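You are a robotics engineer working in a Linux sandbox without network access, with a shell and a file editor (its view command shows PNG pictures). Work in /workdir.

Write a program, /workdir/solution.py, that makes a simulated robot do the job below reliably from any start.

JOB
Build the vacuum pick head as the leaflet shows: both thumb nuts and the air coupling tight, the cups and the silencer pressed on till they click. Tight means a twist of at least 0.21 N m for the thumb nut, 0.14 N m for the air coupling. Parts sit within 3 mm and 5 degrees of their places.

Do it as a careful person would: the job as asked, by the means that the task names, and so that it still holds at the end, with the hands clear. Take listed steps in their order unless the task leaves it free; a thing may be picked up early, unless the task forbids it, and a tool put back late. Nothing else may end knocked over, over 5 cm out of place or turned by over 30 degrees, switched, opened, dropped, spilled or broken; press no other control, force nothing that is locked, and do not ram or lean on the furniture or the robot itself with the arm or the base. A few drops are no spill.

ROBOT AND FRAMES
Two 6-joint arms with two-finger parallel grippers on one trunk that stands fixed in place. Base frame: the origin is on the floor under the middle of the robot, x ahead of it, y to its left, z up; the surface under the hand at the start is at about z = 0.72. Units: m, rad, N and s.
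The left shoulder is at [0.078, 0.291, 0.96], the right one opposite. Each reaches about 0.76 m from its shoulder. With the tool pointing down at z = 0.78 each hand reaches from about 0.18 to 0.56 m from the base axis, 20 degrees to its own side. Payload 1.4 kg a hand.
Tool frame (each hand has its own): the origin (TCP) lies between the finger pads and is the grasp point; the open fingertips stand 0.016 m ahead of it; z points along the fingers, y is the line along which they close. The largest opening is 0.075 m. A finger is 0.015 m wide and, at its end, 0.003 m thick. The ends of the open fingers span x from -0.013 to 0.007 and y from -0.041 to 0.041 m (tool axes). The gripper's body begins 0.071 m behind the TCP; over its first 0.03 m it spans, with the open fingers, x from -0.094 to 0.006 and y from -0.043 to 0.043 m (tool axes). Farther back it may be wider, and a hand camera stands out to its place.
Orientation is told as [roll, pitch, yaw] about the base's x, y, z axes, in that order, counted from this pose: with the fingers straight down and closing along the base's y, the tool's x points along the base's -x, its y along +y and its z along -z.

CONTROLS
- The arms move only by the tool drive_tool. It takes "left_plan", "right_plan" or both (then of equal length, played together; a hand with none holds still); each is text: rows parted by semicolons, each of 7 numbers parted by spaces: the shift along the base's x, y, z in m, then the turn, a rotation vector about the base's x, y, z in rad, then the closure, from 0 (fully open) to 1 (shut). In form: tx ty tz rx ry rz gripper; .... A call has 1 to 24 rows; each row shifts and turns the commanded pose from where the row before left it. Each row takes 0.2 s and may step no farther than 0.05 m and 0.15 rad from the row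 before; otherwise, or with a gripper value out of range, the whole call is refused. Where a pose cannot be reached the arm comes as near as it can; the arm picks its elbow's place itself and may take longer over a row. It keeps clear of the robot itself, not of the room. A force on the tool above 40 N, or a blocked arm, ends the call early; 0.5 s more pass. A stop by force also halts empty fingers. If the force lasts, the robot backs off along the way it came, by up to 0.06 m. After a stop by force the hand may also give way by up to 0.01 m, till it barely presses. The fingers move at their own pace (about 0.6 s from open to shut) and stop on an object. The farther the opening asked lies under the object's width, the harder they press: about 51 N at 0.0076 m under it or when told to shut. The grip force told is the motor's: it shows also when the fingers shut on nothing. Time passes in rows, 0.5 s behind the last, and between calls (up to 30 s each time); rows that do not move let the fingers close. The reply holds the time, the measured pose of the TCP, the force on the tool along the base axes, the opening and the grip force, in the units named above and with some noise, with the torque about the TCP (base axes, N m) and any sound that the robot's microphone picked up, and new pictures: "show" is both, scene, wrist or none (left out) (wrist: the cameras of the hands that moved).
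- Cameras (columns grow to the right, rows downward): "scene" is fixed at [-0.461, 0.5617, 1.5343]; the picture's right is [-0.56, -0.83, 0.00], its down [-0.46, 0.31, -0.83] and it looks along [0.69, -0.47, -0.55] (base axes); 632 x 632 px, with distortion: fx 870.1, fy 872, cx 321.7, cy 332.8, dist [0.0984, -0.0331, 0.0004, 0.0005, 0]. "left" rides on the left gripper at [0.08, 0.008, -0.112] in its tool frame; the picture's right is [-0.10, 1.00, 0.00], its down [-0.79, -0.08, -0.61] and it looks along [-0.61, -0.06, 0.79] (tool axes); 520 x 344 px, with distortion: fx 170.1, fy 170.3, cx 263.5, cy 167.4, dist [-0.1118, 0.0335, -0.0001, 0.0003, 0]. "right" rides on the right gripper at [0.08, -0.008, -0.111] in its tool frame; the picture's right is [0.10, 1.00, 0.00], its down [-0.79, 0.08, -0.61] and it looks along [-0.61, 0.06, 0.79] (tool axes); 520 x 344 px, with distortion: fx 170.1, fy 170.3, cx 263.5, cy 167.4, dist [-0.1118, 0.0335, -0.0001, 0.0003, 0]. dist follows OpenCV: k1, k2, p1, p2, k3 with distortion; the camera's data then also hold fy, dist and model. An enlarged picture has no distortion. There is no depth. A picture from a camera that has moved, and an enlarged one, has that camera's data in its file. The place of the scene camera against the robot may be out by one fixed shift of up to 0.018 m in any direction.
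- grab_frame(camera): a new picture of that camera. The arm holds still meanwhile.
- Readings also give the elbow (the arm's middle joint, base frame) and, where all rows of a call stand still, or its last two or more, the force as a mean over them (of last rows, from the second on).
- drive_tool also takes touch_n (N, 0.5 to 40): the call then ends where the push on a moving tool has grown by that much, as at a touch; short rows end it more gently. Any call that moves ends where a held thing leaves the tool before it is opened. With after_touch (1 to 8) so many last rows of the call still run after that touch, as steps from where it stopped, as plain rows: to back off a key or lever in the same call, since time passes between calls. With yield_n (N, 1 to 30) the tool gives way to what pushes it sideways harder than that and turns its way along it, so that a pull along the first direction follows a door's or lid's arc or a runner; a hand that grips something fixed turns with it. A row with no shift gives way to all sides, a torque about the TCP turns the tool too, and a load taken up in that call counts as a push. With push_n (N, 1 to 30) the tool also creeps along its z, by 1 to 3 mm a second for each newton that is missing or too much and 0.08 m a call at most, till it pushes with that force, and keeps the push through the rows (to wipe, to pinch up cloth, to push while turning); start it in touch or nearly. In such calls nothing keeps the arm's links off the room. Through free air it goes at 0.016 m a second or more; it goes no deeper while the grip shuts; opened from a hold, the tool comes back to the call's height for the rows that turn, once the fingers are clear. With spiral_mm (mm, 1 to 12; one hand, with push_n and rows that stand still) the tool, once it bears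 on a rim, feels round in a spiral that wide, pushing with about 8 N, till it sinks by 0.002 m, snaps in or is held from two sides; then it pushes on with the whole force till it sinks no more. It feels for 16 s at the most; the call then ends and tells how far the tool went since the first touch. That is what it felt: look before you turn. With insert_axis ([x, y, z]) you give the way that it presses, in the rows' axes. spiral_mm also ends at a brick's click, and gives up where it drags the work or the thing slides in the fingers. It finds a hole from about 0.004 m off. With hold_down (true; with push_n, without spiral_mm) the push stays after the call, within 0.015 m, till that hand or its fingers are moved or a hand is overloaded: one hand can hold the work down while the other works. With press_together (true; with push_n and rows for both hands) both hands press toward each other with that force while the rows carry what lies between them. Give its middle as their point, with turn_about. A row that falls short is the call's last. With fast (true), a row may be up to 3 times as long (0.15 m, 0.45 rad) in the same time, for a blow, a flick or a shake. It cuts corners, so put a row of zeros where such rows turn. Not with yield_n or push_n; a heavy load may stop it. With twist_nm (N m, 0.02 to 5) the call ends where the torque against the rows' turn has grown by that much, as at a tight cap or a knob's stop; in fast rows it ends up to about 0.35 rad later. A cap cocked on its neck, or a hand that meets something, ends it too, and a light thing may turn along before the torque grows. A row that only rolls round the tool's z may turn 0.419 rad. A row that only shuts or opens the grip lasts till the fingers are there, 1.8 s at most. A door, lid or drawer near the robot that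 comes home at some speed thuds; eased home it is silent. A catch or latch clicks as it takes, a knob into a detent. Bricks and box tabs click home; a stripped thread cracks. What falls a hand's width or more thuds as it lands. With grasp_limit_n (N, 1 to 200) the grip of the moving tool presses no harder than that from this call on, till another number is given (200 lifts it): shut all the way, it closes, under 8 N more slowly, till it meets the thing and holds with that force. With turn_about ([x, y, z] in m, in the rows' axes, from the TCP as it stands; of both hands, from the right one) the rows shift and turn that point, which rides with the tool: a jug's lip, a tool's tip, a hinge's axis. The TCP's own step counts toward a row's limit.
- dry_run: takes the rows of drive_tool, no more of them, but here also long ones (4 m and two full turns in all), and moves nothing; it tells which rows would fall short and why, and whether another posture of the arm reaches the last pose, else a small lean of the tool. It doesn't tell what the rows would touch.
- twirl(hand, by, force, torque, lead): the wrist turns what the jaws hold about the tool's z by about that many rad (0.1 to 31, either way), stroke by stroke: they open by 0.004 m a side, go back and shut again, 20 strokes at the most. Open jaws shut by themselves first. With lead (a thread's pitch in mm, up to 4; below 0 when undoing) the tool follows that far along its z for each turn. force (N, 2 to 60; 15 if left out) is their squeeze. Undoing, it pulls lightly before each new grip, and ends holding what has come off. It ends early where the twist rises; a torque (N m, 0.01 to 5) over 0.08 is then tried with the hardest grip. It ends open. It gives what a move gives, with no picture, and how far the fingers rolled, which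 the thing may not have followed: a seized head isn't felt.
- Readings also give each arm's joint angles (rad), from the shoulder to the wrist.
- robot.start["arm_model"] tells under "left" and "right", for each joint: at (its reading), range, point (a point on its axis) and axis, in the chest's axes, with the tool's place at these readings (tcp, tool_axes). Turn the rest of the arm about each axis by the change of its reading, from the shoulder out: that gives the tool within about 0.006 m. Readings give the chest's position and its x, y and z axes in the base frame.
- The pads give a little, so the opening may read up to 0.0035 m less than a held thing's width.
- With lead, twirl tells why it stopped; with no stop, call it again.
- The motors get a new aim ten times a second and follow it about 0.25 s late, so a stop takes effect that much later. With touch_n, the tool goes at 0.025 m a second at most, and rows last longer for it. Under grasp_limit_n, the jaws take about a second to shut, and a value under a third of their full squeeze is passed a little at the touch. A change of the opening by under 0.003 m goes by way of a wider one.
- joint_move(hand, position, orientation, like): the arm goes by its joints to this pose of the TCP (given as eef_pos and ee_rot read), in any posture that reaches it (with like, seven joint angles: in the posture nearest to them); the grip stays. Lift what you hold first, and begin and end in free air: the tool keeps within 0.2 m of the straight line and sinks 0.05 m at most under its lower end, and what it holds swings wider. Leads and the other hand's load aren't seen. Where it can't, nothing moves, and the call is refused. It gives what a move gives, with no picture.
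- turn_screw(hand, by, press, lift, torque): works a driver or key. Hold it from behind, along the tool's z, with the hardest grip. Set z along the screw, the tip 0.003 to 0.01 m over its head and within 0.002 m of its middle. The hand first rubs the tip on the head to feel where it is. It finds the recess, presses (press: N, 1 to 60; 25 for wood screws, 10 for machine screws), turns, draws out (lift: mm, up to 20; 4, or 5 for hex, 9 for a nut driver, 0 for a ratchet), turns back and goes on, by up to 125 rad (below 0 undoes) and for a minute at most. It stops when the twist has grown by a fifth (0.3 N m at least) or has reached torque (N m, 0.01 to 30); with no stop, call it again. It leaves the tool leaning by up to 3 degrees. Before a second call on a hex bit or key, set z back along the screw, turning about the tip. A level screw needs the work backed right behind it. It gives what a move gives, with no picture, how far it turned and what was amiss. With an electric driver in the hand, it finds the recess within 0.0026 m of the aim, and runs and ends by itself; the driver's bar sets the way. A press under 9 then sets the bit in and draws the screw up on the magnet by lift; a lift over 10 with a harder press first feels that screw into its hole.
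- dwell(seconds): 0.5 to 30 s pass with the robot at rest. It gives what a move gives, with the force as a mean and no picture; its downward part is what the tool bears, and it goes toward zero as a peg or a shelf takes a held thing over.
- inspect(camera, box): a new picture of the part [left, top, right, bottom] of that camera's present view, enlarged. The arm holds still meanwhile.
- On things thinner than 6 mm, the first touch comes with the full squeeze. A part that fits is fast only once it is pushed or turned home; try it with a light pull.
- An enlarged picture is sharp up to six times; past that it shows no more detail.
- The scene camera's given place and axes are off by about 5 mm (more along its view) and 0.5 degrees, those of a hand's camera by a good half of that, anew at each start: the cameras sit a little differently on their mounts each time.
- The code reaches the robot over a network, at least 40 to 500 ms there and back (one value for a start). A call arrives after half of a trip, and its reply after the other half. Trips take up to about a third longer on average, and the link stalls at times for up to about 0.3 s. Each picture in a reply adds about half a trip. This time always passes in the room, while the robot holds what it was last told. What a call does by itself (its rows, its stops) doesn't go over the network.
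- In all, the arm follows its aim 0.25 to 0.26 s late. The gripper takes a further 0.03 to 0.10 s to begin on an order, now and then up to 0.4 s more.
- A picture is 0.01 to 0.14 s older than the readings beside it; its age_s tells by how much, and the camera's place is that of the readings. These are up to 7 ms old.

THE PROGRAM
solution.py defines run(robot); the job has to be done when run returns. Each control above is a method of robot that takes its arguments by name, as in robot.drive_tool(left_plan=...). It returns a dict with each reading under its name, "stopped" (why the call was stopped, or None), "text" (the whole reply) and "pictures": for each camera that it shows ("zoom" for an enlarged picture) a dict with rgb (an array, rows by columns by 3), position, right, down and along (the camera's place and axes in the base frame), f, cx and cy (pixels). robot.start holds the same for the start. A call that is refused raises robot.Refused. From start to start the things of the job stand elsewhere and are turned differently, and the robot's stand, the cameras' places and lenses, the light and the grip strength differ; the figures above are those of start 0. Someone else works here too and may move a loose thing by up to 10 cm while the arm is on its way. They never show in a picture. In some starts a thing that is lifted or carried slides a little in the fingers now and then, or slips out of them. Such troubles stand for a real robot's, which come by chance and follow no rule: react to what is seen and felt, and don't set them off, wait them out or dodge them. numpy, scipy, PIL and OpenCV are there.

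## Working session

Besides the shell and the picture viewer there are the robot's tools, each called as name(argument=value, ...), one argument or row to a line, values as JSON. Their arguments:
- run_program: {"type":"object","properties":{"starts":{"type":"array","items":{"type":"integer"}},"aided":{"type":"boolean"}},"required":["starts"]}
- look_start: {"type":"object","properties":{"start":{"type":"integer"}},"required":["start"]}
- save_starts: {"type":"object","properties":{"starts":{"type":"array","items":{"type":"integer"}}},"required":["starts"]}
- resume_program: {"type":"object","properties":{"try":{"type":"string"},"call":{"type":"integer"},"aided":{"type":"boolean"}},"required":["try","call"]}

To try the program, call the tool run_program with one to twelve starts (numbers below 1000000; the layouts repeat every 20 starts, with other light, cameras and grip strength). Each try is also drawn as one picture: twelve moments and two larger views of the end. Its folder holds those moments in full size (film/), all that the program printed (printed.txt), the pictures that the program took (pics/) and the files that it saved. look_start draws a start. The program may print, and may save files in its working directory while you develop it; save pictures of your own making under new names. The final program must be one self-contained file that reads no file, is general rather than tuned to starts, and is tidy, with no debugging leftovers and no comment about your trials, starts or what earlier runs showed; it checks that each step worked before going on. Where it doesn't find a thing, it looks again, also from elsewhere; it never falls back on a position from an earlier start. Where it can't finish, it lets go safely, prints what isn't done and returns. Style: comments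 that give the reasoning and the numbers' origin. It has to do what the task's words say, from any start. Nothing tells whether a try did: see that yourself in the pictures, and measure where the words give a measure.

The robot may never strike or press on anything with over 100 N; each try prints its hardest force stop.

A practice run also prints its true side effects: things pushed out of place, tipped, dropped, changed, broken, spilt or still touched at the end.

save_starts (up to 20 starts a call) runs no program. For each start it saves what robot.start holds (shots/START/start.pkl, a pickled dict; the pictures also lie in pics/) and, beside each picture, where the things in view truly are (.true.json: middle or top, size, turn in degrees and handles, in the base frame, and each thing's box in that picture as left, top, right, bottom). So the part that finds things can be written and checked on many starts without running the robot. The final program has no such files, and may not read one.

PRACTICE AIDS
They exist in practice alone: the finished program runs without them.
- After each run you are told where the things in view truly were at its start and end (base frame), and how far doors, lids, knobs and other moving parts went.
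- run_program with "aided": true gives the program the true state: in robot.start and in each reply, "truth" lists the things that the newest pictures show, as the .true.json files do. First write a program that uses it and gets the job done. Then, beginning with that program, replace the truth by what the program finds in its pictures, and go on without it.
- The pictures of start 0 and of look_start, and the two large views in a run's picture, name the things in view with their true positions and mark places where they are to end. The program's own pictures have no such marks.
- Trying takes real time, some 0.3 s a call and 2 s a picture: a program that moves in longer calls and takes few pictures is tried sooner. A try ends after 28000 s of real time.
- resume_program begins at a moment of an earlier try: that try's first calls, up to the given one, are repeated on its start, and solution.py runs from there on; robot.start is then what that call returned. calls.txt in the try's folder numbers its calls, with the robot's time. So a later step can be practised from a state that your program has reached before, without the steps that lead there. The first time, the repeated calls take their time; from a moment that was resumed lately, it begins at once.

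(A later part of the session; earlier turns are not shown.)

```bash
cd /workdir && ls -la . src dev runs && wc -l src/* dev/* && cat src/p10_geometry.py src/p20_arm.py
```

```text
.:
total 100
drwxr-xr-x  9 agent agent  4096 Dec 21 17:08 .
drwxr-xr-x 22 root  root   4096 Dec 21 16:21 ..
-rw-r--r--  1 agent agent   661 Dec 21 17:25 build.py
drwxr-xr-x  2 agent agent  4096 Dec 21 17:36 dev
-rw-r--r--  1 agent agent   380 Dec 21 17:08 mont.py
drwxr-xr-x  2 agent agent  4096 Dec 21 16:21 pics
drwxr-xr-x 22 agent agent  4096 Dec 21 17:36 runs
drwxr-xr-x 22 agent agent  4096 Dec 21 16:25 shots
-rw-r--r--  1 agent agent 54773 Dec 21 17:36 solution.py
drwxr-xr-x  2 agent agent  4096 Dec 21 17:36 src
drwxr-xr-x  3 agent agent  4096 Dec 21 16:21 start0
drwxr-xr-x  2 agent agent  4096 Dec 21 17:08 view

dev:
total 132
drwxr-xr-x 2 agent agent 4096 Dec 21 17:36 .
drwxr-xr-x 9 agent agent 4096 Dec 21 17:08 ..
-rw-r--r-- 1 agent agent   48 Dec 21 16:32 a1.py
-rw-r--r-- 1 agent agent 1531 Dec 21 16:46 a3.py
-rw-r--r-- 1 agent agent 1012 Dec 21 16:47 a4.py
-rw-r--r-- 1 agent agent 2040 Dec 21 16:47 a5.py
-rw-r--r-- 1 agent agent  989 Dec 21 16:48 a6.py
-rw-r--r-- 1 agent agent 2540 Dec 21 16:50 a7.py
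-rw-r--r-- 1 agent agent  933 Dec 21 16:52 a8.py
-rw-r--r-- 1 agent agent 3010 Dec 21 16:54 a9.py
-rw-r--r-- 1 agent agent 2664 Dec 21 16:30 base.py
-rw-r--r-- 1 agent agent 7825 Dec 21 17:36 common.py
-rw-r--r-- 1 agent agent 2405 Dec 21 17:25 dbg.py
-rw-r--r-- 1 agent agent 1062 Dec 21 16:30 e1.py
-rw-r--r-- 1 agent agent 1564 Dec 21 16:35 e2.py
-rw-r--r-- 1 agent agent 1479 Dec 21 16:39 e3.py
-rw-r--r-- 1 agent agent  313 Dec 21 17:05 e4.py
-rw-r--r-- 1 agent agent 1595 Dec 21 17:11 e5.py
-rw-r--r-- 1 agent agent  704 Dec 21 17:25 e6.py
-rw-r--r-- 1 agent agent  523 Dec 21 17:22 e7.py
-rw-r--r-- 1 agent agent 1158 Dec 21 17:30 e8.py
-rw-r--r-- 1 agent agent  937 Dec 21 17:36 e9.py
-rw-r--r-- 1 agent agent 4880 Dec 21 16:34 fit0.py
-rw-r--r-- 1 agent agent  316 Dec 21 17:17 load.py
-rw-r--r-- 1 agent agent  931 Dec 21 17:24 plot.py
-rw-r--r-- 1 agent agent 1132 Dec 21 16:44 prof.py
-rw-r--r-- 1 agent agent  730 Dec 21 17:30 steps.py
-rw-r--r-- 1 agent agent  316 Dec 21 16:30 truth.py
-rw-r--r-- 1 agent agent  728 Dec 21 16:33 vis0.py
-rw-r--r-- 1 agent agent 4518 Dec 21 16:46 vis1.py

runs:
total 88
drwxr-xr-x 22 agent agent 4096 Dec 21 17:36 .
drwxr-xr-x  9 agent agent 4096 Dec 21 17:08 ..
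drwxr-xr-x  4 agent agent 4096 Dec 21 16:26 002_start4
drwxr-xr-x  4 agent agent 4096 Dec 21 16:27 003_start3
drwxr-xr-x  4 agent agent 4096 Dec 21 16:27 003_start6
drwxr-xr-x  4 agent agent 4096 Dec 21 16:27 003_start7
drwxr-xr-x  4 agent agent 4096 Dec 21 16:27 003_start9
drwxr-xr-x  4 agent agent 4096 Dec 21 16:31 004_start0
drwxr-xr-x  4 agent agent 4096 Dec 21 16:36 005_start9
drwxr-xr-x  4 agent agent 4096 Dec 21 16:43 006_start13
drwxr-xr-x  4 agent agent 4096 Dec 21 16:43 006_start16
drwxr-xr-x  4 agent agent 4096 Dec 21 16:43 006_start2
drwxr-xr-x  4 agent agent 4096 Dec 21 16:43 006_start5
drwxr-xr-x  4 agent agent 4096 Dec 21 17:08 007_start0
drwxr-xr-x  4 agent agent 4096 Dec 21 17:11 008_start0
drwxr-xr-x  4 agent agent 4096 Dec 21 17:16 009_start0
drwxr-xr-x  4 agent agent 4096 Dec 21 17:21 010_start0
drwxr-xr-x  4 agent agent 4096 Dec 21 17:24 011_start0
drwxr-xr-x  4 agent agent 4096 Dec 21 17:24 011_start7
drwxr-xr-x  4 agent agent 4096 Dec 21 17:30 012_start0
drwxr-xr-x  4 agent agent 4096 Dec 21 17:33 013_start0
drwxr-xr-x  4 agent agent 4096 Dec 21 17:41 014_start0

src:
total 68
drwxr-xr-x 2 agent agent  4096 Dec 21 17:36 .
drwxr-xr-x 9 agent agent  4096 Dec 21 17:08 ..
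-rw-r--r-- 1 agent agent  2399 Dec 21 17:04 p10_geometry.py
-rw-r--r-- 1 agent agent 12682 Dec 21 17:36 p20_arm.py
-rw-r--r-- 1 agent agent  8953 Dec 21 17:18 p30_vision.py
-rw-r--r-- 1 agent agent  9267 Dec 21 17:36 p35_models.py
-rw-r--r-- 1 agent agent  4489 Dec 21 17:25 p40_eyes.py
-rw-r--r-- 1 agent agent  5797 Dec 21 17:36 p45_bench.py
   89 src/p10_geometry.py
  257 src/p20_arm.py
  174 src/p30_vision.py
  159 src/p35_models.py
   84 src/p40_eyes.py
  118 src/p45_bench.py
    3 dev/a1.py
   24 dev/a3.py
   17 dev/a4.py
   36 dev/a5.py
   20 dev/a6.py
   44 dev/a7.py
   15 dev/a8.py
   48 dev/a9.py
   58 dev/base.py
  110 dev/common.py
   37 dev/dbg.py
   23 dev/e1.py
   27 dev/e2.py
   27 dev/e3.py
    9 dev/e4.py
   25 dev/e5.py
   14 dev/e6.py
   13 dev/e7.py
   17 dev/e8.py
   18 dev/e9.py
   83 dev/fit0.py
    8 dev/load.py
   12 dev/plot.py
   18 dev/prof.py
   11 dev/steps.py
    9 dev/truth.py
   15 dev/vis0.py
   76 dev/vis1.py
 1698 total
import math

import cv2
import numpy as np
from scipy.ndimage import map_coordinates
from scipy.spatial.transform import Rotation

MM = 0.001
DEG = math.pi / 180
UP = np.array([0.0, 0.0, 1.0])
DOWN = np.diag([-1.0, 1.0, -1.0])  # the tool's axes at roll = pitch = yaw = 0
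inv = np.linalg.inv
norm = np.linalg.norm


# ---------------------------------------------------------------- poses (4 x 4 matrices)

def turn(vector):
    """Rotation matrix of a rotation vector."""
    return cv2.Rodrigues(np.asarray(vector, float))[0]


def turn_of(matrix):
    """Rotation vector of a rotation matrix."""
    return Rotation.from_matrix(matrix).as_rotvec()


def squared(axes):
    """The rotation matrix nearest to axes that were told with few digits."""
    return Rotation.from_matrix(axes).as_matrix()


def pose(place=(0, 0, 0), axes=None):
    result = np.eye(4)
    result[:3, 3] = place
    if axes is not None:
        result[:3, :3] = axes
    return result


def flat_pose(x, y, z, yaw):
    return pose((x, y, z), turn(UP * yaw))


def nudge(frame, step):
    """The frame after a step (shift, turn) along and about its own axes."""
    return frame @ pose(step[:3], turn(step[3:]))


def step_between(first, second):
    """The step for which nudge(first, step) is second."""
    change = inv(first) @ second
    return np.r_[change[:3, 3], turn_of(change[:3, :3])]


def gap(first, second):
    """The shift and turn from one pose to another, in the base's axes."""
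    return np.r_[second[:3, 3] - first[:3, 3], turn_of(second[:3, :3] @ first[:3, :3].T)]


def shifted(frame, shift):
    """The frame moved along the base's axes."""
    return pose(frame[:3, 3] + shift, frame[:3, :3])


def carry(frame, points):
    return np.asarray(points) @ frame[:3, :3].T + frame[:3, 3]


def unit(vectors):
    return vectors / np.maximum(norm(vectors, axis=-1, keepdims=True), 1e-12)


def wrap(angle):
    return (angle + math.pi) % (2 * math.pi) - math.pi


def heading(vector):
    return math.atan2(vector[1], vector[0])


def tool_axes(yaw, lean):
    """Fingers down with the closing line level, then leant to point toward yaw."""
    return turn(UP * yaw) @ turn((0, -lean, 0)) @ DOWN


def spread(shift, angle):
    """Covariance of a step, from standard deviations in mm and degrees (one or three each)."""
    return np.diag(np.r_[np.ones(3) * shift * MM, np.ones(3) * angle * DEG] ** 2)
# ---------------------------------------------------------------- the arms

TABLE = 0.72  # the frame that all estimates share is tied to the table at this height
JOINTS = [0, 1, 3, 4, 5, 6]  # the third of the seven readings belongs to no real joint
FULL_OPENING = 75 * MM

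# How the true joints differ from the motors' readings, fitted to pictures of the manifold.
SAG = np.array([0, -2.6, 0.1, -6.5, -7.4, 0]) * DEG  # per metre of the hand's lever about the joint
HAND_WEIGHT_AT = np.array([-44, 0, -130]) * MM
BACKLASH = np.array([2.3, 0, 0, 0, 1.4, 0.65]) * 1e-3  # rad to either side
BACKLASH_TRAVEL = 0.003  # rad that the motor goes from the middle of the play to its end
STIFFNESS = np.array([80, 80, 80, 10, 10, 10])  # N m per rad that a command leads its joint


class Trouble(Exception):
    """A step that could not be done."""


class Linkage:
    """Kinematics of one arm, as its motors read it."""

    def __init__(self, start, side):
        model = start["arm_model"][side]
        chest = np.array(start["chest position"])
        self.zero = np.array(model["at"])[JOINTS]
        self.points = np.array(model["point"])[JOINTS] + chest
        self.axes = unit(np.array(model["axis"])[JOINTS])
        self.low, self.high = np.array(model["range"])[JOINTS].T
        self.tool = pose(chest + model["tcp"], squared(np.transpose(model["tool_axes"])))
        self.foot = self.points[0]

    def forward(self, joints):
        """The tool's pose, and the Jacobian of its shift and turn in base axes."""
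        frame = np.eye(4)
        axes, points = np.empty((6, 3)), np.empty((6, 3))
        for i, angle in enumerate(joints - self.zero):
            axes[i], points[i] = frame[:3, :3] @ self.axes[i], carry(frame, self.points[i])
            spin = turn(self.axes[i] * angle)
            frame = frame @ pose(self.points[i] - spin @ self.points[i], spin)
        frame = frame @ self.tool
        return frame, np.vstack([np.cross(axes, frame[:3, 3] - points).T, axes.T])

    def inverse(self, target, joints=None):
        """The joint angles for a pose with the elbow up, or None if it is out of reach."""
        if joints is None:
            bearing = heading(target[:3, 3] - 0.2 * target[:3, 2] - self.foot)
            joints = np.array([-bearing, 0.7, 1.4, 0.8, 1.57, wrap(heading(target[:3, 1]) - 90 * DEG - bearing)])
        joints = joints.copy()
        for _ in range(20):
            frame, jacobian = self.forward(joints)
            miss = gap(frame, target)
            if np.abs(miss).max() < 1e-6:
                return joints
            change = jacobian.T @ np.linalg.solve(jacobian @ jacobian.T + 1e-6 * np.eye(6), miss)
            joints += change * min(1, 0.4 / np.abs(change).max())
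            joints[2] = max(joints[2], 0.3)  # the elbow is straight at 0.24 rad
        return None

    def slack(self, joints):
        """How far (rad) the posture is from a joint's stop or from a stretched elbow."""
        return min((joints - self.low).min(), (self.high - joints).min(), (joints[2] - 0.45) / 2)


class Belief:
    """A Kalman filter over what is unknown about both arms and the manifold's place.

    Each arm has 15 numbers: six joint offsets, the shift of its foot, and a small rest of the
    tool's pose that is forgotten as the arm moves. The last three are the manifold's x, y and yaw.
    """

    ARM = np.r_[np.array([1.5, 0.4, 0.6, 2, 3.5, 3]) * DEG, np.array([8, 4, 3]) * MM, [0.5 * MM] * 3, [0.15 * DEG] * 3]
    MANIFOLD = slice(30, 33)

    def __init__(self):
        self.mean = np.zeros(33)
        self.mean[[1, 16]] = -1.1 * DEG  # the shoulder always hangs that much beside its reading
        self.cov = np.diag(np.r_[self.ARM, self.ARM, 1, 1, 1] ** 2)

    def fade(self, part, keep, deviations):
        """Keeps that share of some numbers and makes up the rest with fresh doubt."""
        self.mean[part] *= keep
        self.cov[part] *= keep
        self.cov[:, part] *= keep
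        self.cov[part, part] += np.diag(np.square(deviations)) * (1 - keep ** 2)

    def update(self, effect, expected, step, information):
        """Takes in a fitted pose: effect maps the state to it, expected was its covariance before."""
        shared = self.cov @ effect.T
        self.mean += shared @ np.linalg.solve(expected, step)
        self.cov -= shared @ information @ np.linalg.solve(np.eye(6) + expected @ information, shared.T)
        self.cov = (self.cov + self.cov.T) / 2

    @property
    def manifold(self):
        x, y, yaw = self.mean[self.MANIFOLD]
        return flat_pose(x, y, TABLE + MANIFOLD_HEIGHT, yaw)

    def place_manifold(self, frame, shift, angle):
        """Starts afresh on the manifold's place, with that doubt in mm and degrees."""
        self.fade(self.MANIFOLD, 0, [shift * MM, shift * MM, angle * DEG])
        self.mean[self.MANIFOLD] = frame[0, 3], frame[1, 3], heading(frame[:3, 0])


class Arm:
    """Moves one hand by its true pose, which is the reading corrected by the belief."""

    def __init__(self, robot, side, belief):
        self.robot, self.side, self.belief = robot, side, belief
        self.sign = 1 if side == "left" else -1
        self.part = slice(0, 15) if side == "left" else slice(15, 30)
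        self.linkage = Linkage(robot.start, side)
        self.joints = np.array(robot.start[side + "_joint angles"])[JOINTS]
        self.play = np.zeros(6)  # where each joint is in its backlash, -1 to 1
        self.lead = np.zeros(6)  # by how much the command leads each joint
        self.closure = 0.0
        self.read(robot.start)
        self.command = self.joints.copy()

    def read(self, reply):
        value = lambda name: reply[f"{self.side}_{name}"]
        told = pose(value("eef_pos"), Rotation.from_euler("xyz", value("ee_rot")).as_matrix() @ DOWN)
        # The pose is told with more digits than the joint angles.
        rounded = np.array(value("joint angles"))[JOINTS]
        joints = self.linkage.inverse(told, rounded)
        joints = rounded if joints is None else joints
        moved = joints - self.joints
        self.joints = joints
        self.play = np.clip(self.play + moved / BACKLASH_TRAVEL, -1, 1)
        self.opening = value("gripper_width")
        self.force = np.array(reply.get(f"{self.side}_mean force", value("force")))
        self.moment = np.array(value("moment"))
        way = np.abs(moved).sum()
        first = self.part.start
        self.belief.fade(slice(first + 9, first + 15), math.exp(-way / 0.6), Belief.ARM[9:])
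        self.belief.fade(slice(first, first + 6), 1 - 1e-4 * min(way, 1), Belief.ARM[:6])

    def true_pose(self, joints, errors=None, play=0):
        errors = self.belief.mean[self.part] if errors is None else errors
        frame, jacobian = self.linkage.forward(joints)
        lever = jacobian[2] + np.cross(jacobian[3:].T, frame[:3, :3] @ HAND_WEIGHT_AT)[:, 2]
        frame = self.linkage.forward(joints + errors[:6] + SAG * lever - BACKLASH * play)[0]
        return nudge(shifted(frame, errors[6:9]), errors[9:])

    @property
    def pose(self):
        return self.true_pose(self.joints, play=self.play)

    def joints_for(self, target, guess=None, play=0):
        """The readings at which the tool truly has this pose, or None."""
        joints = self.linkage.inverse(target, guess) if guess is None else guess
        for _ in range(3):
            if joints is None:
                return None
            joints = self.linkage.inverse(self.linkage.forward(joints)[0] @ inv(self.true_pose(joints, play=play)) @ target, joints)
        return joints

    def reach(self, target):
        joints = self.joints_for(target)
        if joints is None or self.linkage.slack(joints) < -0.06:
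            raise Trouble(f"the {self.side} hand cannot reach {target[:3, 3].round(3)}")
        return joints

    def call(self, name, **arguments):
        reply = getattr(self.robot, name)(**arguments)
        LOG(self, name, arguments, reply)  #DBG
        self.stopped = reply["stopped"] or ("out of reach" if "out of reach" in reply["text"] else None)
        return reply

    def drive(self, path, opening=None, still=0, **options):
        """Commands the joints along a path, one row to each of its postures."""
        if opening is not None:
            self.closure = float(np.clip(1 - opening / FULL_OPENING, 0, 1))
        corners = [self.command] + list(path)
        path = corners[:1] + [joints for a, b in zip(corners, corners[1:]) for joints in self.between(a, b, 0.048)]
        path += path[-1:] * still
        frames = [self.linkage.forward(joints)[0] for joints in path]
        rows = [" ".join(f"{v:.6f}" for v in (*gap(a, b), self.closure)) for a, b in zip(frames, frames[1:])]
        for first in range(0, len(rows), 24):
            reply = self.call("drive_tool", **{self.side + "_plan": ";".join(rows[first:first + 24])}, **options)
            self.command = path[min(first + 24, len(rows))]
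            self.read(reply)
            if self.stopped:
                self.command = self.joints.copy()
                break
        return reply

    def between(self, first, last, stride):
        """Postures from one to another whose rows keep within the stride and the limit on turns."""
        count = 1
        while True:
            path = np.linspace(first, last, count + 1)
            frames = [self.linkage.forward(joints)[0] for joints in path]
            steps = np.array([gap(a, b) for a, b in zip(frames, frames[1:])])
            excess = max(norm(steps[:, :3], axis=1).max() / stride, norm(steps[:, 3:], axis=1).max() / 0.135)
            if excess <= 1:
                return list(path[1:])
            count = max(count + 1, int(count * excess))

    def route(self, targets, stride):
        """Postures along straight lines through true poses; the joints share out the turning."""
        path, joints, place = [], self.joints, self.pose[:3, 3]
        for target in targets:
            leg = self.between(joints, self.reach(target), stride)
            for count, posture in enumerate(leg, 1):
                frame = self.true_pose(posture)
                frame[:3, 3] = place + (target[:3, 3] - place) * count / len(leg)
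                straight = self.joints_for(frame, posture)
                if straight is not None and self.linkage.slack(straight) > 0:
                    posture = straight
                path += self.between(joints, posture, stride * 1.1)
                joints = posture
            place = target[:3, 3]
        return path

    def move(self, *targets, stride=0.04, **options):
        """Goes through the poses; the arm comes to rest some millimetres off the last."""
        path = np.array(self.route(targets, stride))
        path += (self.command - self.joints) * np.linspace(1, 0, len(path) + 1)[1:, None]
        reply = self.drive(path, **options)
        self.lead = 0.7 * (self.command - self.joints)
        return reply

    def correct(self, target, stride=0.01, **options):
        """A short step to the pose, with the command leading by what the joints have trailed so far.

        Every move ends with a fresh scatter of about 0.6 mm, so the lead is a running mean.
        """
        joints = self.joints_for(target, self.joints, self.play)
        if joints is None:
            raise Trouble(f"the {self.side} hand cannot reach {target[:3, 3].round(3)}")
        reply = self.drive(self.between(self.command, joints + self.lead, stride), **options)
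        self.lead += 0.45 * (self.command - self.joints - self.lead)
        return reply

    def settle(self, target, within, tries=4, **options):
        """Corrects till the tool is that near the pose across, and twice that along the vertical."""
        for _ in range(tries):
            miss = gap(self.pose, target)
            if norm(miss[:2]) < within and abs(miss[2]) < 2 * within:
                return
            self.correct(target, still=1, **options)

    def effort(self, force, point, torque=(0, 0, 0)):
        """The lead of the joints' commands with which the hand puts that force on a point."""
        frame, jacobian = self.linkage.forward(self.joints)
        return jacobian.T @ np.r_[force, torque + np.cross(point - self.pose[:3, 3], force)] / STIFFNESS

    def relax(self, **options):
        """Takes the command back to where the arm is, so that it no longer presses."""
        self.lead = np.zeros(6)
        return self.drive(self.between(self.command, self.joints, 0.025), **options)

    def grip(self, opening, **options):
        return self.drive([], opening=opening, still=2, **options)

    def rest(self):
        self.read(self.call("dwell", seconds=0.5))
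```

```bash
cd /workdir && cat src/p30_vision.py src/p35_models.py
```

```text
# ---------------------------------------------------------------- pictures and edge fitting

# Colours are divided by the table's, which takes out the light and the camera's cast. Each
# channel below is then zero on the table and high on one kind of thing.
LIGHT, METAL, BRASS, RED, BLUE = range(5)
CHANNELS = np.array([[1 / 3, 1 / 3, 1 / 3], [-1, 0, 1], [0, 1, -1], [1, -4 / 3, 1 / 3], [-4 / 3, 0, 1]], np.float32)


def camera_pose(picture):
    return pose(picture["position"], squared(np.c_[picture["right"], picture["down"], picture["along"]]))


def table_tint(rgb):
    """The table's colour: the median of all that is beige in a wide view."""
    colours = rgb.reshape(-1, 3) + 1.0
    red, green, blue = colours.T
    beige = (red > 70) & (red < 250) & (blue > 0.55 * red) & (blue < 0.86 * red) & (green > 0.75 * red) & (green > blue)
    return np.median(colours[beige], axis=0)


class Shot:
    """An enlarged picture. Its mask marks what hides the things that are looked for."""

    def __init__(self, picture, tint):
        self.rgb = picture["rgb"]
        self.focal, self.centre = picture["f"], np.array([picture["cx"], picture["cy"]])
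        image = self.rgb.astype(np.float32) / np.float32(tint)
        self.channels = np.moveaxis(cv2.GaussianBlur(image, (0, 0), 0.7) @ CHANNELS.T, 2, 0)
        self.mask = np.zeros(self.rgb.shape[:2], np.uint8)

    def pixels(self, points):
        """Where points of the camera's frame show."""
        return points[..., :2] / np.maximum(points[..., 2:], 0.01) * self.focal + self.centre

    def cover(self, mask, points, margin=3):
        """Marks the convex hull of points of the camera's frame."""
        points = points[points[:, 2] > 0.02]
        if len(points) > 2:
            hull = cv2.convexHull(self.pixels(points).round().astype(np.int32))
            cv2.fillConvexPoly(mask, hull, 1)
            cv2.polylines(mask, [hull], True, 1, 2 * margin)

    def sample(self, channel, pixels):
        """A channel's values at pixels; not a number outside the picture."""
        channel = np.broadcast_to(channel, pixels.shape[:-1])
        return map_coordinates(self.channels, [channel, pixels[..., 1], pixels[..., 0]], order=1, cval=np.nan)


def edge_points(points, tangents, outward, channel, rise):
    """Rows that describe edges: rise is 1 where the channel rises outward, -1 where it falls, else 0."""
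    count = len(points)
    return np.c_[points, np.broadcast_to(tangents, (count, 3)), np.broadcast_to(outward, (count, 3)),
                 np.broadcast_to(channel, count), np.broadcast_to(rise, count)]


NO_EDGES = np.zeros((0, 11))


def circle_edges(centre, radius, channel, rise, count=24):
    """A level circle, given in mm."""
    angles = np.arange(count) * 2 * math.pi / count
    outward = np.c_[np.cos(angles), np.sin(angles), np.zeros(count)]
    return edge_points((centre + radius * outward) * MM, np.cross(UP, outward), outward, channel, rise)


def line_edges(first, last, outward, channel, rise, pitch=3):
    """A straight edge, given in mm."""
    first, last = np.array(first, float), np.array(last, float)
    count = max(1, int(norm(last - first) / pitch))
    share = (np.arange(count)[:, None] + 0.5) / count
    return edge_points((first + share * (last - first)) * MM, unit(last - first), outward, channel, rise)


def moved_edges(frame, edges):
    axes = frame[:3, :3].T
    return np.c_[carry(frame, edges[:, :3]), edges[:, 3:6] @ axes, edges[:, 6:9] @ axes, edges[:, 9:]]


def unmasked(shot, frame, edges, mask):
    """The edges that lie in the picture and are not hidden."""
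    pixels = shot.pixels(carry(frame, edges[:, :3]))
    return edges[map_coordinates(mask, pixels[:, ::-1].T, order=0, cval=1) == 0]


def edge_normals(shot, frame, edges):
    """The edges' pixels, and their outward normals in the picture."""
    seen = moved_edges(frame, edges)
    pixels = shot.pixels(seen[:, :3])
    along = unit(shot.pixels(seen[:, :3] + 1e-4 * seen[:, 3:6]) - pixels)
    normals = np.c_[along[:, 1], -along[:, 0]]
    outward = shot.pixels(seen[:, :3] + 1e-4 * seen[:, 6:9]) - pixels
    return pixels, normals * np.where((outward * normals).sum(axis=1) < 0, -1, 1)[:, None]


def nearest_steps(shot, edges, pixels, normals, reach):
    """Along each normal, the offset of the best step within reach, and whether there is one."""
    offsets = np.arange(-reach - 1.5, reach + 1.6, 0.5)
    values = shot.sample(edges[:, 9:10], pixels[:, None] + offsets[:, None] * normals[:, None])
    slopes = np.nan_to_num(values[:, 2:] - values[:, :-2])
    slopes = np.where(edges[:, 10:] == 0, np.abs(slopes), slopes * edges[:, 10:])
    before, here, after = slopes[:, :-2], slopes[:, 1:-1], slopes[:, 2:]
    offsets = offsets[2:-2]
    peaks = np.where((here >= before) & (here >= after), here, 0)
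    best = np.arange(len(edges)), (peaks / (1 + (offsets / reach) ** 2)).argmax(axis=1)
    between = 0.25 * (before[best] - after[best]) / np.minimum(before[best] - 2 * here[best] + after[best], -1e-6)
    return offsets[best[1]] + np.clip(between, -0.5, 0.5), peaks[best] > 0.012  # the grain stays below that


class Fit:
    """The pose (in the camera's frame) at which a model's edges lie on the picture's.

    model(frame) gives the edges that show at that pose. The search along the edges' normals
    narrows through the reaches (pixels), and the guess with its covariance counts as a prior.
    """

    def __init__(self, shot, guess, cov, model, reaches, start=None):
        self.frame = guess if start is None else start
        self.information, self.hits, self.share = np.zeros((6, 6)), 0, 0.0
        prior = inv(cov)
        for reach in reaches:
            edges = model(self.frame)
            if len(edges) < 8:
                return
            pixels, normals = edge_normals(shot, self.frame, edges)
            offsets, found = nearest_steps(shot, edges, pixels, normals, reach)
            targets = pixels + normals * offsets[:, None]
            for _ in range(3):
                points = carry(self.frame, edges[:, :3])
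                pixels = shot.pixels(points)
                misses = ((targets - pixels) * normals).sum(axis=1)
                by_shift = np.c_[normals * shot.focal, -((pixels - shot.centre) * normals).sum(axis=1)]
                by_shift = by_shift / np.maximum(points[:, 2:], 0.01) @ self.frame[:3, :3]
                jacobian = np.c_[by_shift, np.cross(edges[:, :3], by_shift)]
                weights = found / (1 + (2.5 * misses / reach) ** 2) ** 2
                information = jacobian.T @ (jacobian * weights[:, None])
                pull = jacobian.T @ (weights * misses) - prior @ step_between(guess, self.frame)
                self.frame = nudge(self.frame, np.linalg.solve(information + prior, pull))
        self.edges, self.good = edges, found & (np.abs(misses) < 1.2)
        self.information, self.hits, self.share = information, int(self.good.sum()), self.good.mean()
        self.cov = inv(information + prior)
        self.pixels = pixels  #DBG


def search_plane(shot, plane, edges, span, yaws, cell):
    """The level pose, near that of the plane, where a flat model's edges agree best with the picture.

    The picture is redrawn as seen from straight above, so that a shift is a plain correlation.
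    Returns the mean agreement (up to 1) and the pose in the camera's frame.
    """
    half = int(norm(edges[:, :2], axis=1).max() / cell) + 2
    grid = np.arange(-half - int(span / cell), half + int(span / cell) + 1) * cell
    x, y = np.meshgrid(grid, grid)
    source = shot.pixels(carry(plane, np.stack([x, y, 0 * x], axis=-1))).astype(np.float32)
    redraw = lambda image: cv2.remap(image, source, None, cv2.INTER_LINEAR)
    valid = cv2.erode(redraw(1 - shot.mask), np.ones((5, 5)))
    slopes = {}
    for channel in np.unique(edges[:, 9]).astype(int):
        above = cv2.GaussianBlur(redraw(shot.channels[channel]), (0, 0), 1.3)
        slope = np.dstack([cv2.Sobel(above, -1, 1, 0), cv2.Sobel(above, -1, 0, 1)]) / 8
        strong = 0.04 if channel == LIGHT else 0.02  # slopes beyond this count all the same
        slopes[channel] = slope * (valid / (norm(slope, axis=2) + strong))[..., None]
    best = -1, None
    for yaw in yaws:
        turned = moved_edges(flat_pose(0, 0, 0, yaw), edges)
        columns, rows = (turned[:, :2] / cell).round().astype(int).T + half
        agreement = 0
        for channel, slope in slopes.items():
            template = np.zeros((2 * half + 1, 2 * half + 1, 2), np.float32)
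            np.add.at(template, (rows, columns), turned[:, 6:8] * turned[:, 10:] * (turned[:, 9:10] == channel))
            agreement += cv2.matchTemplate(slope.astype(np.float32), template, cv2.TM_CCORR)
        _, value, _, (column, row) = cv2.minMaxLoc(agreement)
        if value / len(edges) > best[0]:
            best = value / len(edges), plane @ flat_pose(grid[column + half], grid[row + half], 0, yaw)
    return best
# ---------------------------------------------------------------- the things, measured in pictures (mm)

class Turned:
    """A turned part. Its frame stands in the middle of its lower end, with z along its axis.

    profile: (z, radius, channel) from the bottom up; the channel belongs to the stretch below.
    rings: (z, radius, channel, rise) of circles that show from above.
    """

    def __init__(self, name, profile, rings, grip_radius, grip_from):
        self.name = name
        self.heights, self.radii = np.array([row[:2] for row in profile], float).T * MM
        self.channels = [row[2] for row in profile]
        self.length, self.radius = self.heights[-1], self.radii.max()
        self.grip_radius, self.grip_from = grip_radius * MM, grip_from * MM
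        self.rings = np.vstack([NO_EDGES] + [circle_edges((0, 0, z), r, *look, count=int(8 + 5 * r))
                                             for z, r, *look in rings])
        angles = np.arange(12) * math.pi / 6
        self.hull = np.array([(r * math.cos(a), r * math.sin(a), z)
                              for z, r in zip(self.heights, self.radii) for a in angles])

    def blocked(self, points, eye, both_ways):
        """Whether the lines of sight through these points pass through the part."""
        lengths = np.arange(-40 if both_ways else 1, 40, 0.7) * MM
        line = points[:, None] + lengths[:, None] * unit(eye - points)[:, None]
        room = np.interp(line[..., 2], self.heights, self.radii, left=0, right=0)
        return (np.hypot(line[..., 0], line[..., 1]) < room - 0.15 * MM).any(axis=1)

    def edges(self, eye):
        """The outline and the rings, as seen from a point of the part's own frame."""
        corners = np.c_[np.r_[0, self.radii, 0], np.r_[self.heights[0], self.heights, self.length]]
        runs = np.diff(corners, axis=0)
        faces = unit(np.c_[runs[:, 1], -runs[:, 0]])  # outward normals, as (radial, axial)
        channels = self.channels + self.channels[-1:]
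        rows = []
        for i, ((radial, axial), run) in enumerate(zip(faces, runs)):
            # A face turns away from the eye along two lines.
            if radial > 0.05:
                count = max(1, int(norm(run) / MM))
                r, z = (corners[i] + run * (np.arange(count)[:, None] + 0.5) / count).T
                cosine = (r - axial * (eye[2] - z) / radial) / max(norm(eye[:2]), 1e-6)
                r, z, cosine = (v[np.abs(cosine) < 1] for v in (r, z, cosine))
                for side in (-1, 1):
                    angles = heading(eye) + side * np.arccos(cosine)
                    out = np.c_[np.cos(angles), np.sin(angles), 0 * angles]
                    rows.append((out * r[:, None] + UP * z[:, None], out * radial + UP * axial, channels[i]))
            # A rim is an outline where just one of its two faces is seen.
            if i and runs[i - 1, 0] * run[1] > runs[i - 1, 1] * run[0]:
                r, z = corners[i]
                angles = np.arange(0, 2 * math.pi, MM / r)
                out = np.c_[np.cos(angles), np.sin(angles), 0 * angles]
                points = out * r + UP * z
                below, above = (out * a + UP * b for a, b in faces[i - 1:i + 1])
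                facing = [((eye - points) * normal).sum(axis=1, keepdims=True) for normal in (below, above)]
                rim = (facing[0] * facing[1] < 0)[:, 0]
                outward = unit(below * np.abs(facing[1]) + above * np.abs(facing[0]))
                rows.append((points[rim], outward[rim], channels[i if radial > 0.05 else i - 1]))
        outline = np.vstack([NO_EDGES] + [
            edge_points(points, unit(np.cross(outward, eye - points)), outward, channel, 0 if channel == LIGHT else -1)
            for points, outward, channel in rows if channel is not None])
        rings = self.rings[self.rings[:, 2] < eye[2]]
        return np.vstack([outline[~self.blocked(outline[:, :3], eye, True)],
                          rings[~self.blocked(rings[:, :3] + 0.2 * MM * UP, eye, False)]])


STEM = Turned("stem", [(0, 4.4, BRASS), (1.5, 5.9, BRASS), (4.5, 5.9, BRASS), (12, 5.9, None), (20, 5.9, BRASS),
                       (20, 9, BRASS), (24, 9, BRASS), (24, 5.8, BRASS), (44.6, 5.8, BRASS), (46, 4.3, BRASS),
                       (46, 3.3, BRASS), (50, 3.3, BRASS), (50, 3.65, BRASS), (52.7, 3.65, BRASS), (54, 2.5, BRASS)],
              [(54, 1.5, LIGHT, 1)], grip_radius=5.5, grip_from=26.5)
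CUP = Turned("cup", [(0, 7.4, BLUE), (10, 7.4, BLUE), (11, 6.2, BLUE), (13.5, 8.8, BLUE), (16, 6.2, BLUE),
                     (18.5, 8.8, BLUE), (21, 6.2, BLUE), (24, 10, BLUE)],
             [(20.5, 2, BLUE, 1)], grip_radius=9, grip_from=4)
NUT = Turned("nut", [(0, 9.3, None), (4, 9.3, None), (4, 13.7, None), (14.2, 13.7, None), (15, 13.2, None)],
             [(15, 4.4, LIGHT, 0), (15, 13.2, LIGHT, 0)], grip_radius=14, grip_from=4)
COUPLING = Turned("coupling", [(0, 6, None), (8, 6, None), (8, 12.8, LIGHT), (21, 12.8, LIGHT), (22, 12, None),
                               (22, 8.6, None), (23, 8.6, None), (33.5, 8.6, BLUE), (34.5, 8.6, None), (34.5, 6, None),
                               (36.2, 6, None), (36.2, 9, BLUE), (40, 9, BLUE)],
                  [(40, 4, BLUE, 0)], grip_radius=13, grip_from=11)
SILENCER = Turned("silencer", [(0, 3, None), (1, 3.9, None), (12, 3.9, None), (12, 8.5, LIGHT), (17, 8.5, LIGHT),
                               (17, 8, None), (46.3, 8, LIGHT), (48, 6.5, LIGHT)],
                  [(17.2, 8, LIGHT, -1)], grip_radius=8, grip_from=20)

# The manifold's frame lies in the middle of its bar's top face, x along the bar, the block at -y.
MANIFOLD_HEIGHT = 34 * MM
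HOLES = [-80, -48, -16, 16, 48, 80]
STUDS = [-126, 126]
AIR_IN, EXHAUST = (-32, -52), (32, -52)
MANIFOLD_OUTLINE = [(142, 20), (-142, 20), (-142, -20), (-54, -20), (-54, -72), (54, -72), (54, -20), (142, -20)]


def outline_edges(corners, channel, rise):
    corners = [np.r_[corner, 0.0] for corner in corners]
    return np.vstack([line_edges(a, b, np.cross(unit(b - a), UP), channel, rise)
                      for a, b in zip(corners, corners[1:] + corners[:1])])


MANIFOLD_EDGES = np.vstack([circle_edges((x, 0, 0), 6.4, LIGHT, 1) for x in HOLES] + [
    circle_edges((*AIR_IN, 0), 6.4, LIGHT, 1), circle_edges((*EXHAUST, 0), 4.43, LIGHT, 1, 18),
    circle_edges((*AIR_IN, 0.2), 16.05, BLUE, -1, 32), circle_edges((*AIR_IN, 0.2), 13.86, BLUE, 1, 32),
    outline_edges(MANIFOLD_OUTLINE, METAL, -1)])

STUD = Turned("stud", [(0, 8, None), (4, 8, None), (4, 4, None), (24, 4, None)], [], grip_radius=4, grip_from=8)


class Keeper:
    """The red plate. Its frame lies in the middle of its lower face, x along it."""

    name = "keeper"
    size = np.array([282, 30, 8])
    length, radius = 8 * MM, 15 * MM  # its height and half its width
    grip_radius, grip_from = 15 * MM, 0.0
    hull = np.array([(x, y, z) for x in (-141, 141) for y in (-15, 15) for z in (0, 8)]) * MM
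    holes = np.vstack([circle_edges((x, 0, 8), 6.9 if x in HOLES else 4.9, RED, 1, 20) for x in HOLES + STUDS])

    def edges(self, eye):
        """The holes and the outline, which runs along the foot of those sides that face the eye."""
        corners = np.array([(141, 15, 0), (-141, 15, 0), (-141, -15, 0), (141, -15, 0)], float)
        rows = [self.holes]
        for a, b in zip(corners, np.roll(corners, -1, axis=0)):
            outward = np.cross(unit(b - a), UP)
            height = UP * (0 if (eye - a * MM) @ outward > 0 else 8)
            rows.append(line_edges(a + height, b + height, outward, RED, -1))
        return np.vstack(rows)


KEEPER = Keeper()

# A finger's outline as its camera sees it: x, the distance outward from the pad, and z of the tool.
FINGER = np.array([(-44, 2.1, -26), (-21, 0.3, -1.5), (-5.3, 0, 15.1), (5.7, 0.1, 15.4), (6.1, 2.7, 15.5),
                   (6, 5.5, 0.4), (5.9, 7.8, -12), (5.8, 18.8, -38.2)])
FINGER_ROOT = np.array([(6, 0, -70), (6, 36, -70), (-90, 0, -70), (-90, 30, -70)])


def finger_points(points, opening, side):
    """Points of one finger in the tool's frame, in mm."""
    return (points + (0, opening / MM / 2, 0)) * (1, side, 1)


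def finger_edges(opening):
    rows = []
    for side in (-1, 1):
        corners = finger_points(FINGER, opening, side)
        outward = [(0, -side, 0)] * 3 + [(0, 0, 1)] + [(0, side, 0)] * 3
        rows += [line_edges(a, b, out, LIGHT, 1, pitch=1) for a, b, out in zip(corners, corners[1:], outward)]
    return np.vstack(rows)


def hand_points(opening):
    """Points over the fingers, the gripper's body and the camera, in the tool's frame."""
    finger = []
    for z in np.r_[np.arange(15.5, -20, -3), np.arange(-24, -72, -8)]:
        thick = np.interp(-z, [-15.5, -0.4, 12, 38, 70], [3, 5.5, 7.8, 18.8, 36])
        far = np.interp(-z, [-15.5, 1.5, 70], [-5.3, -21, -90])
        for x in np.linspace(6, far, 6):
            finger += [(x, 0, z), (x, thick * np.interp(-x, [10, 60], [1, 0.6]), z)]
    fingers = [finger_points(np.array(finger), opening, side) for side in (-1, 1)]
    body = [(x, y, -71) for x in np.linspace(-94, 6, 6) for y in np.linspace(-50, 50, 6)]
    camera = [(x, y, z) for x in (55, 85, 115) for y in (-32, 0, 32) for z in (-145, -120, -95)]
    return np.vstack(fingers + [body, camera]) * MM
```

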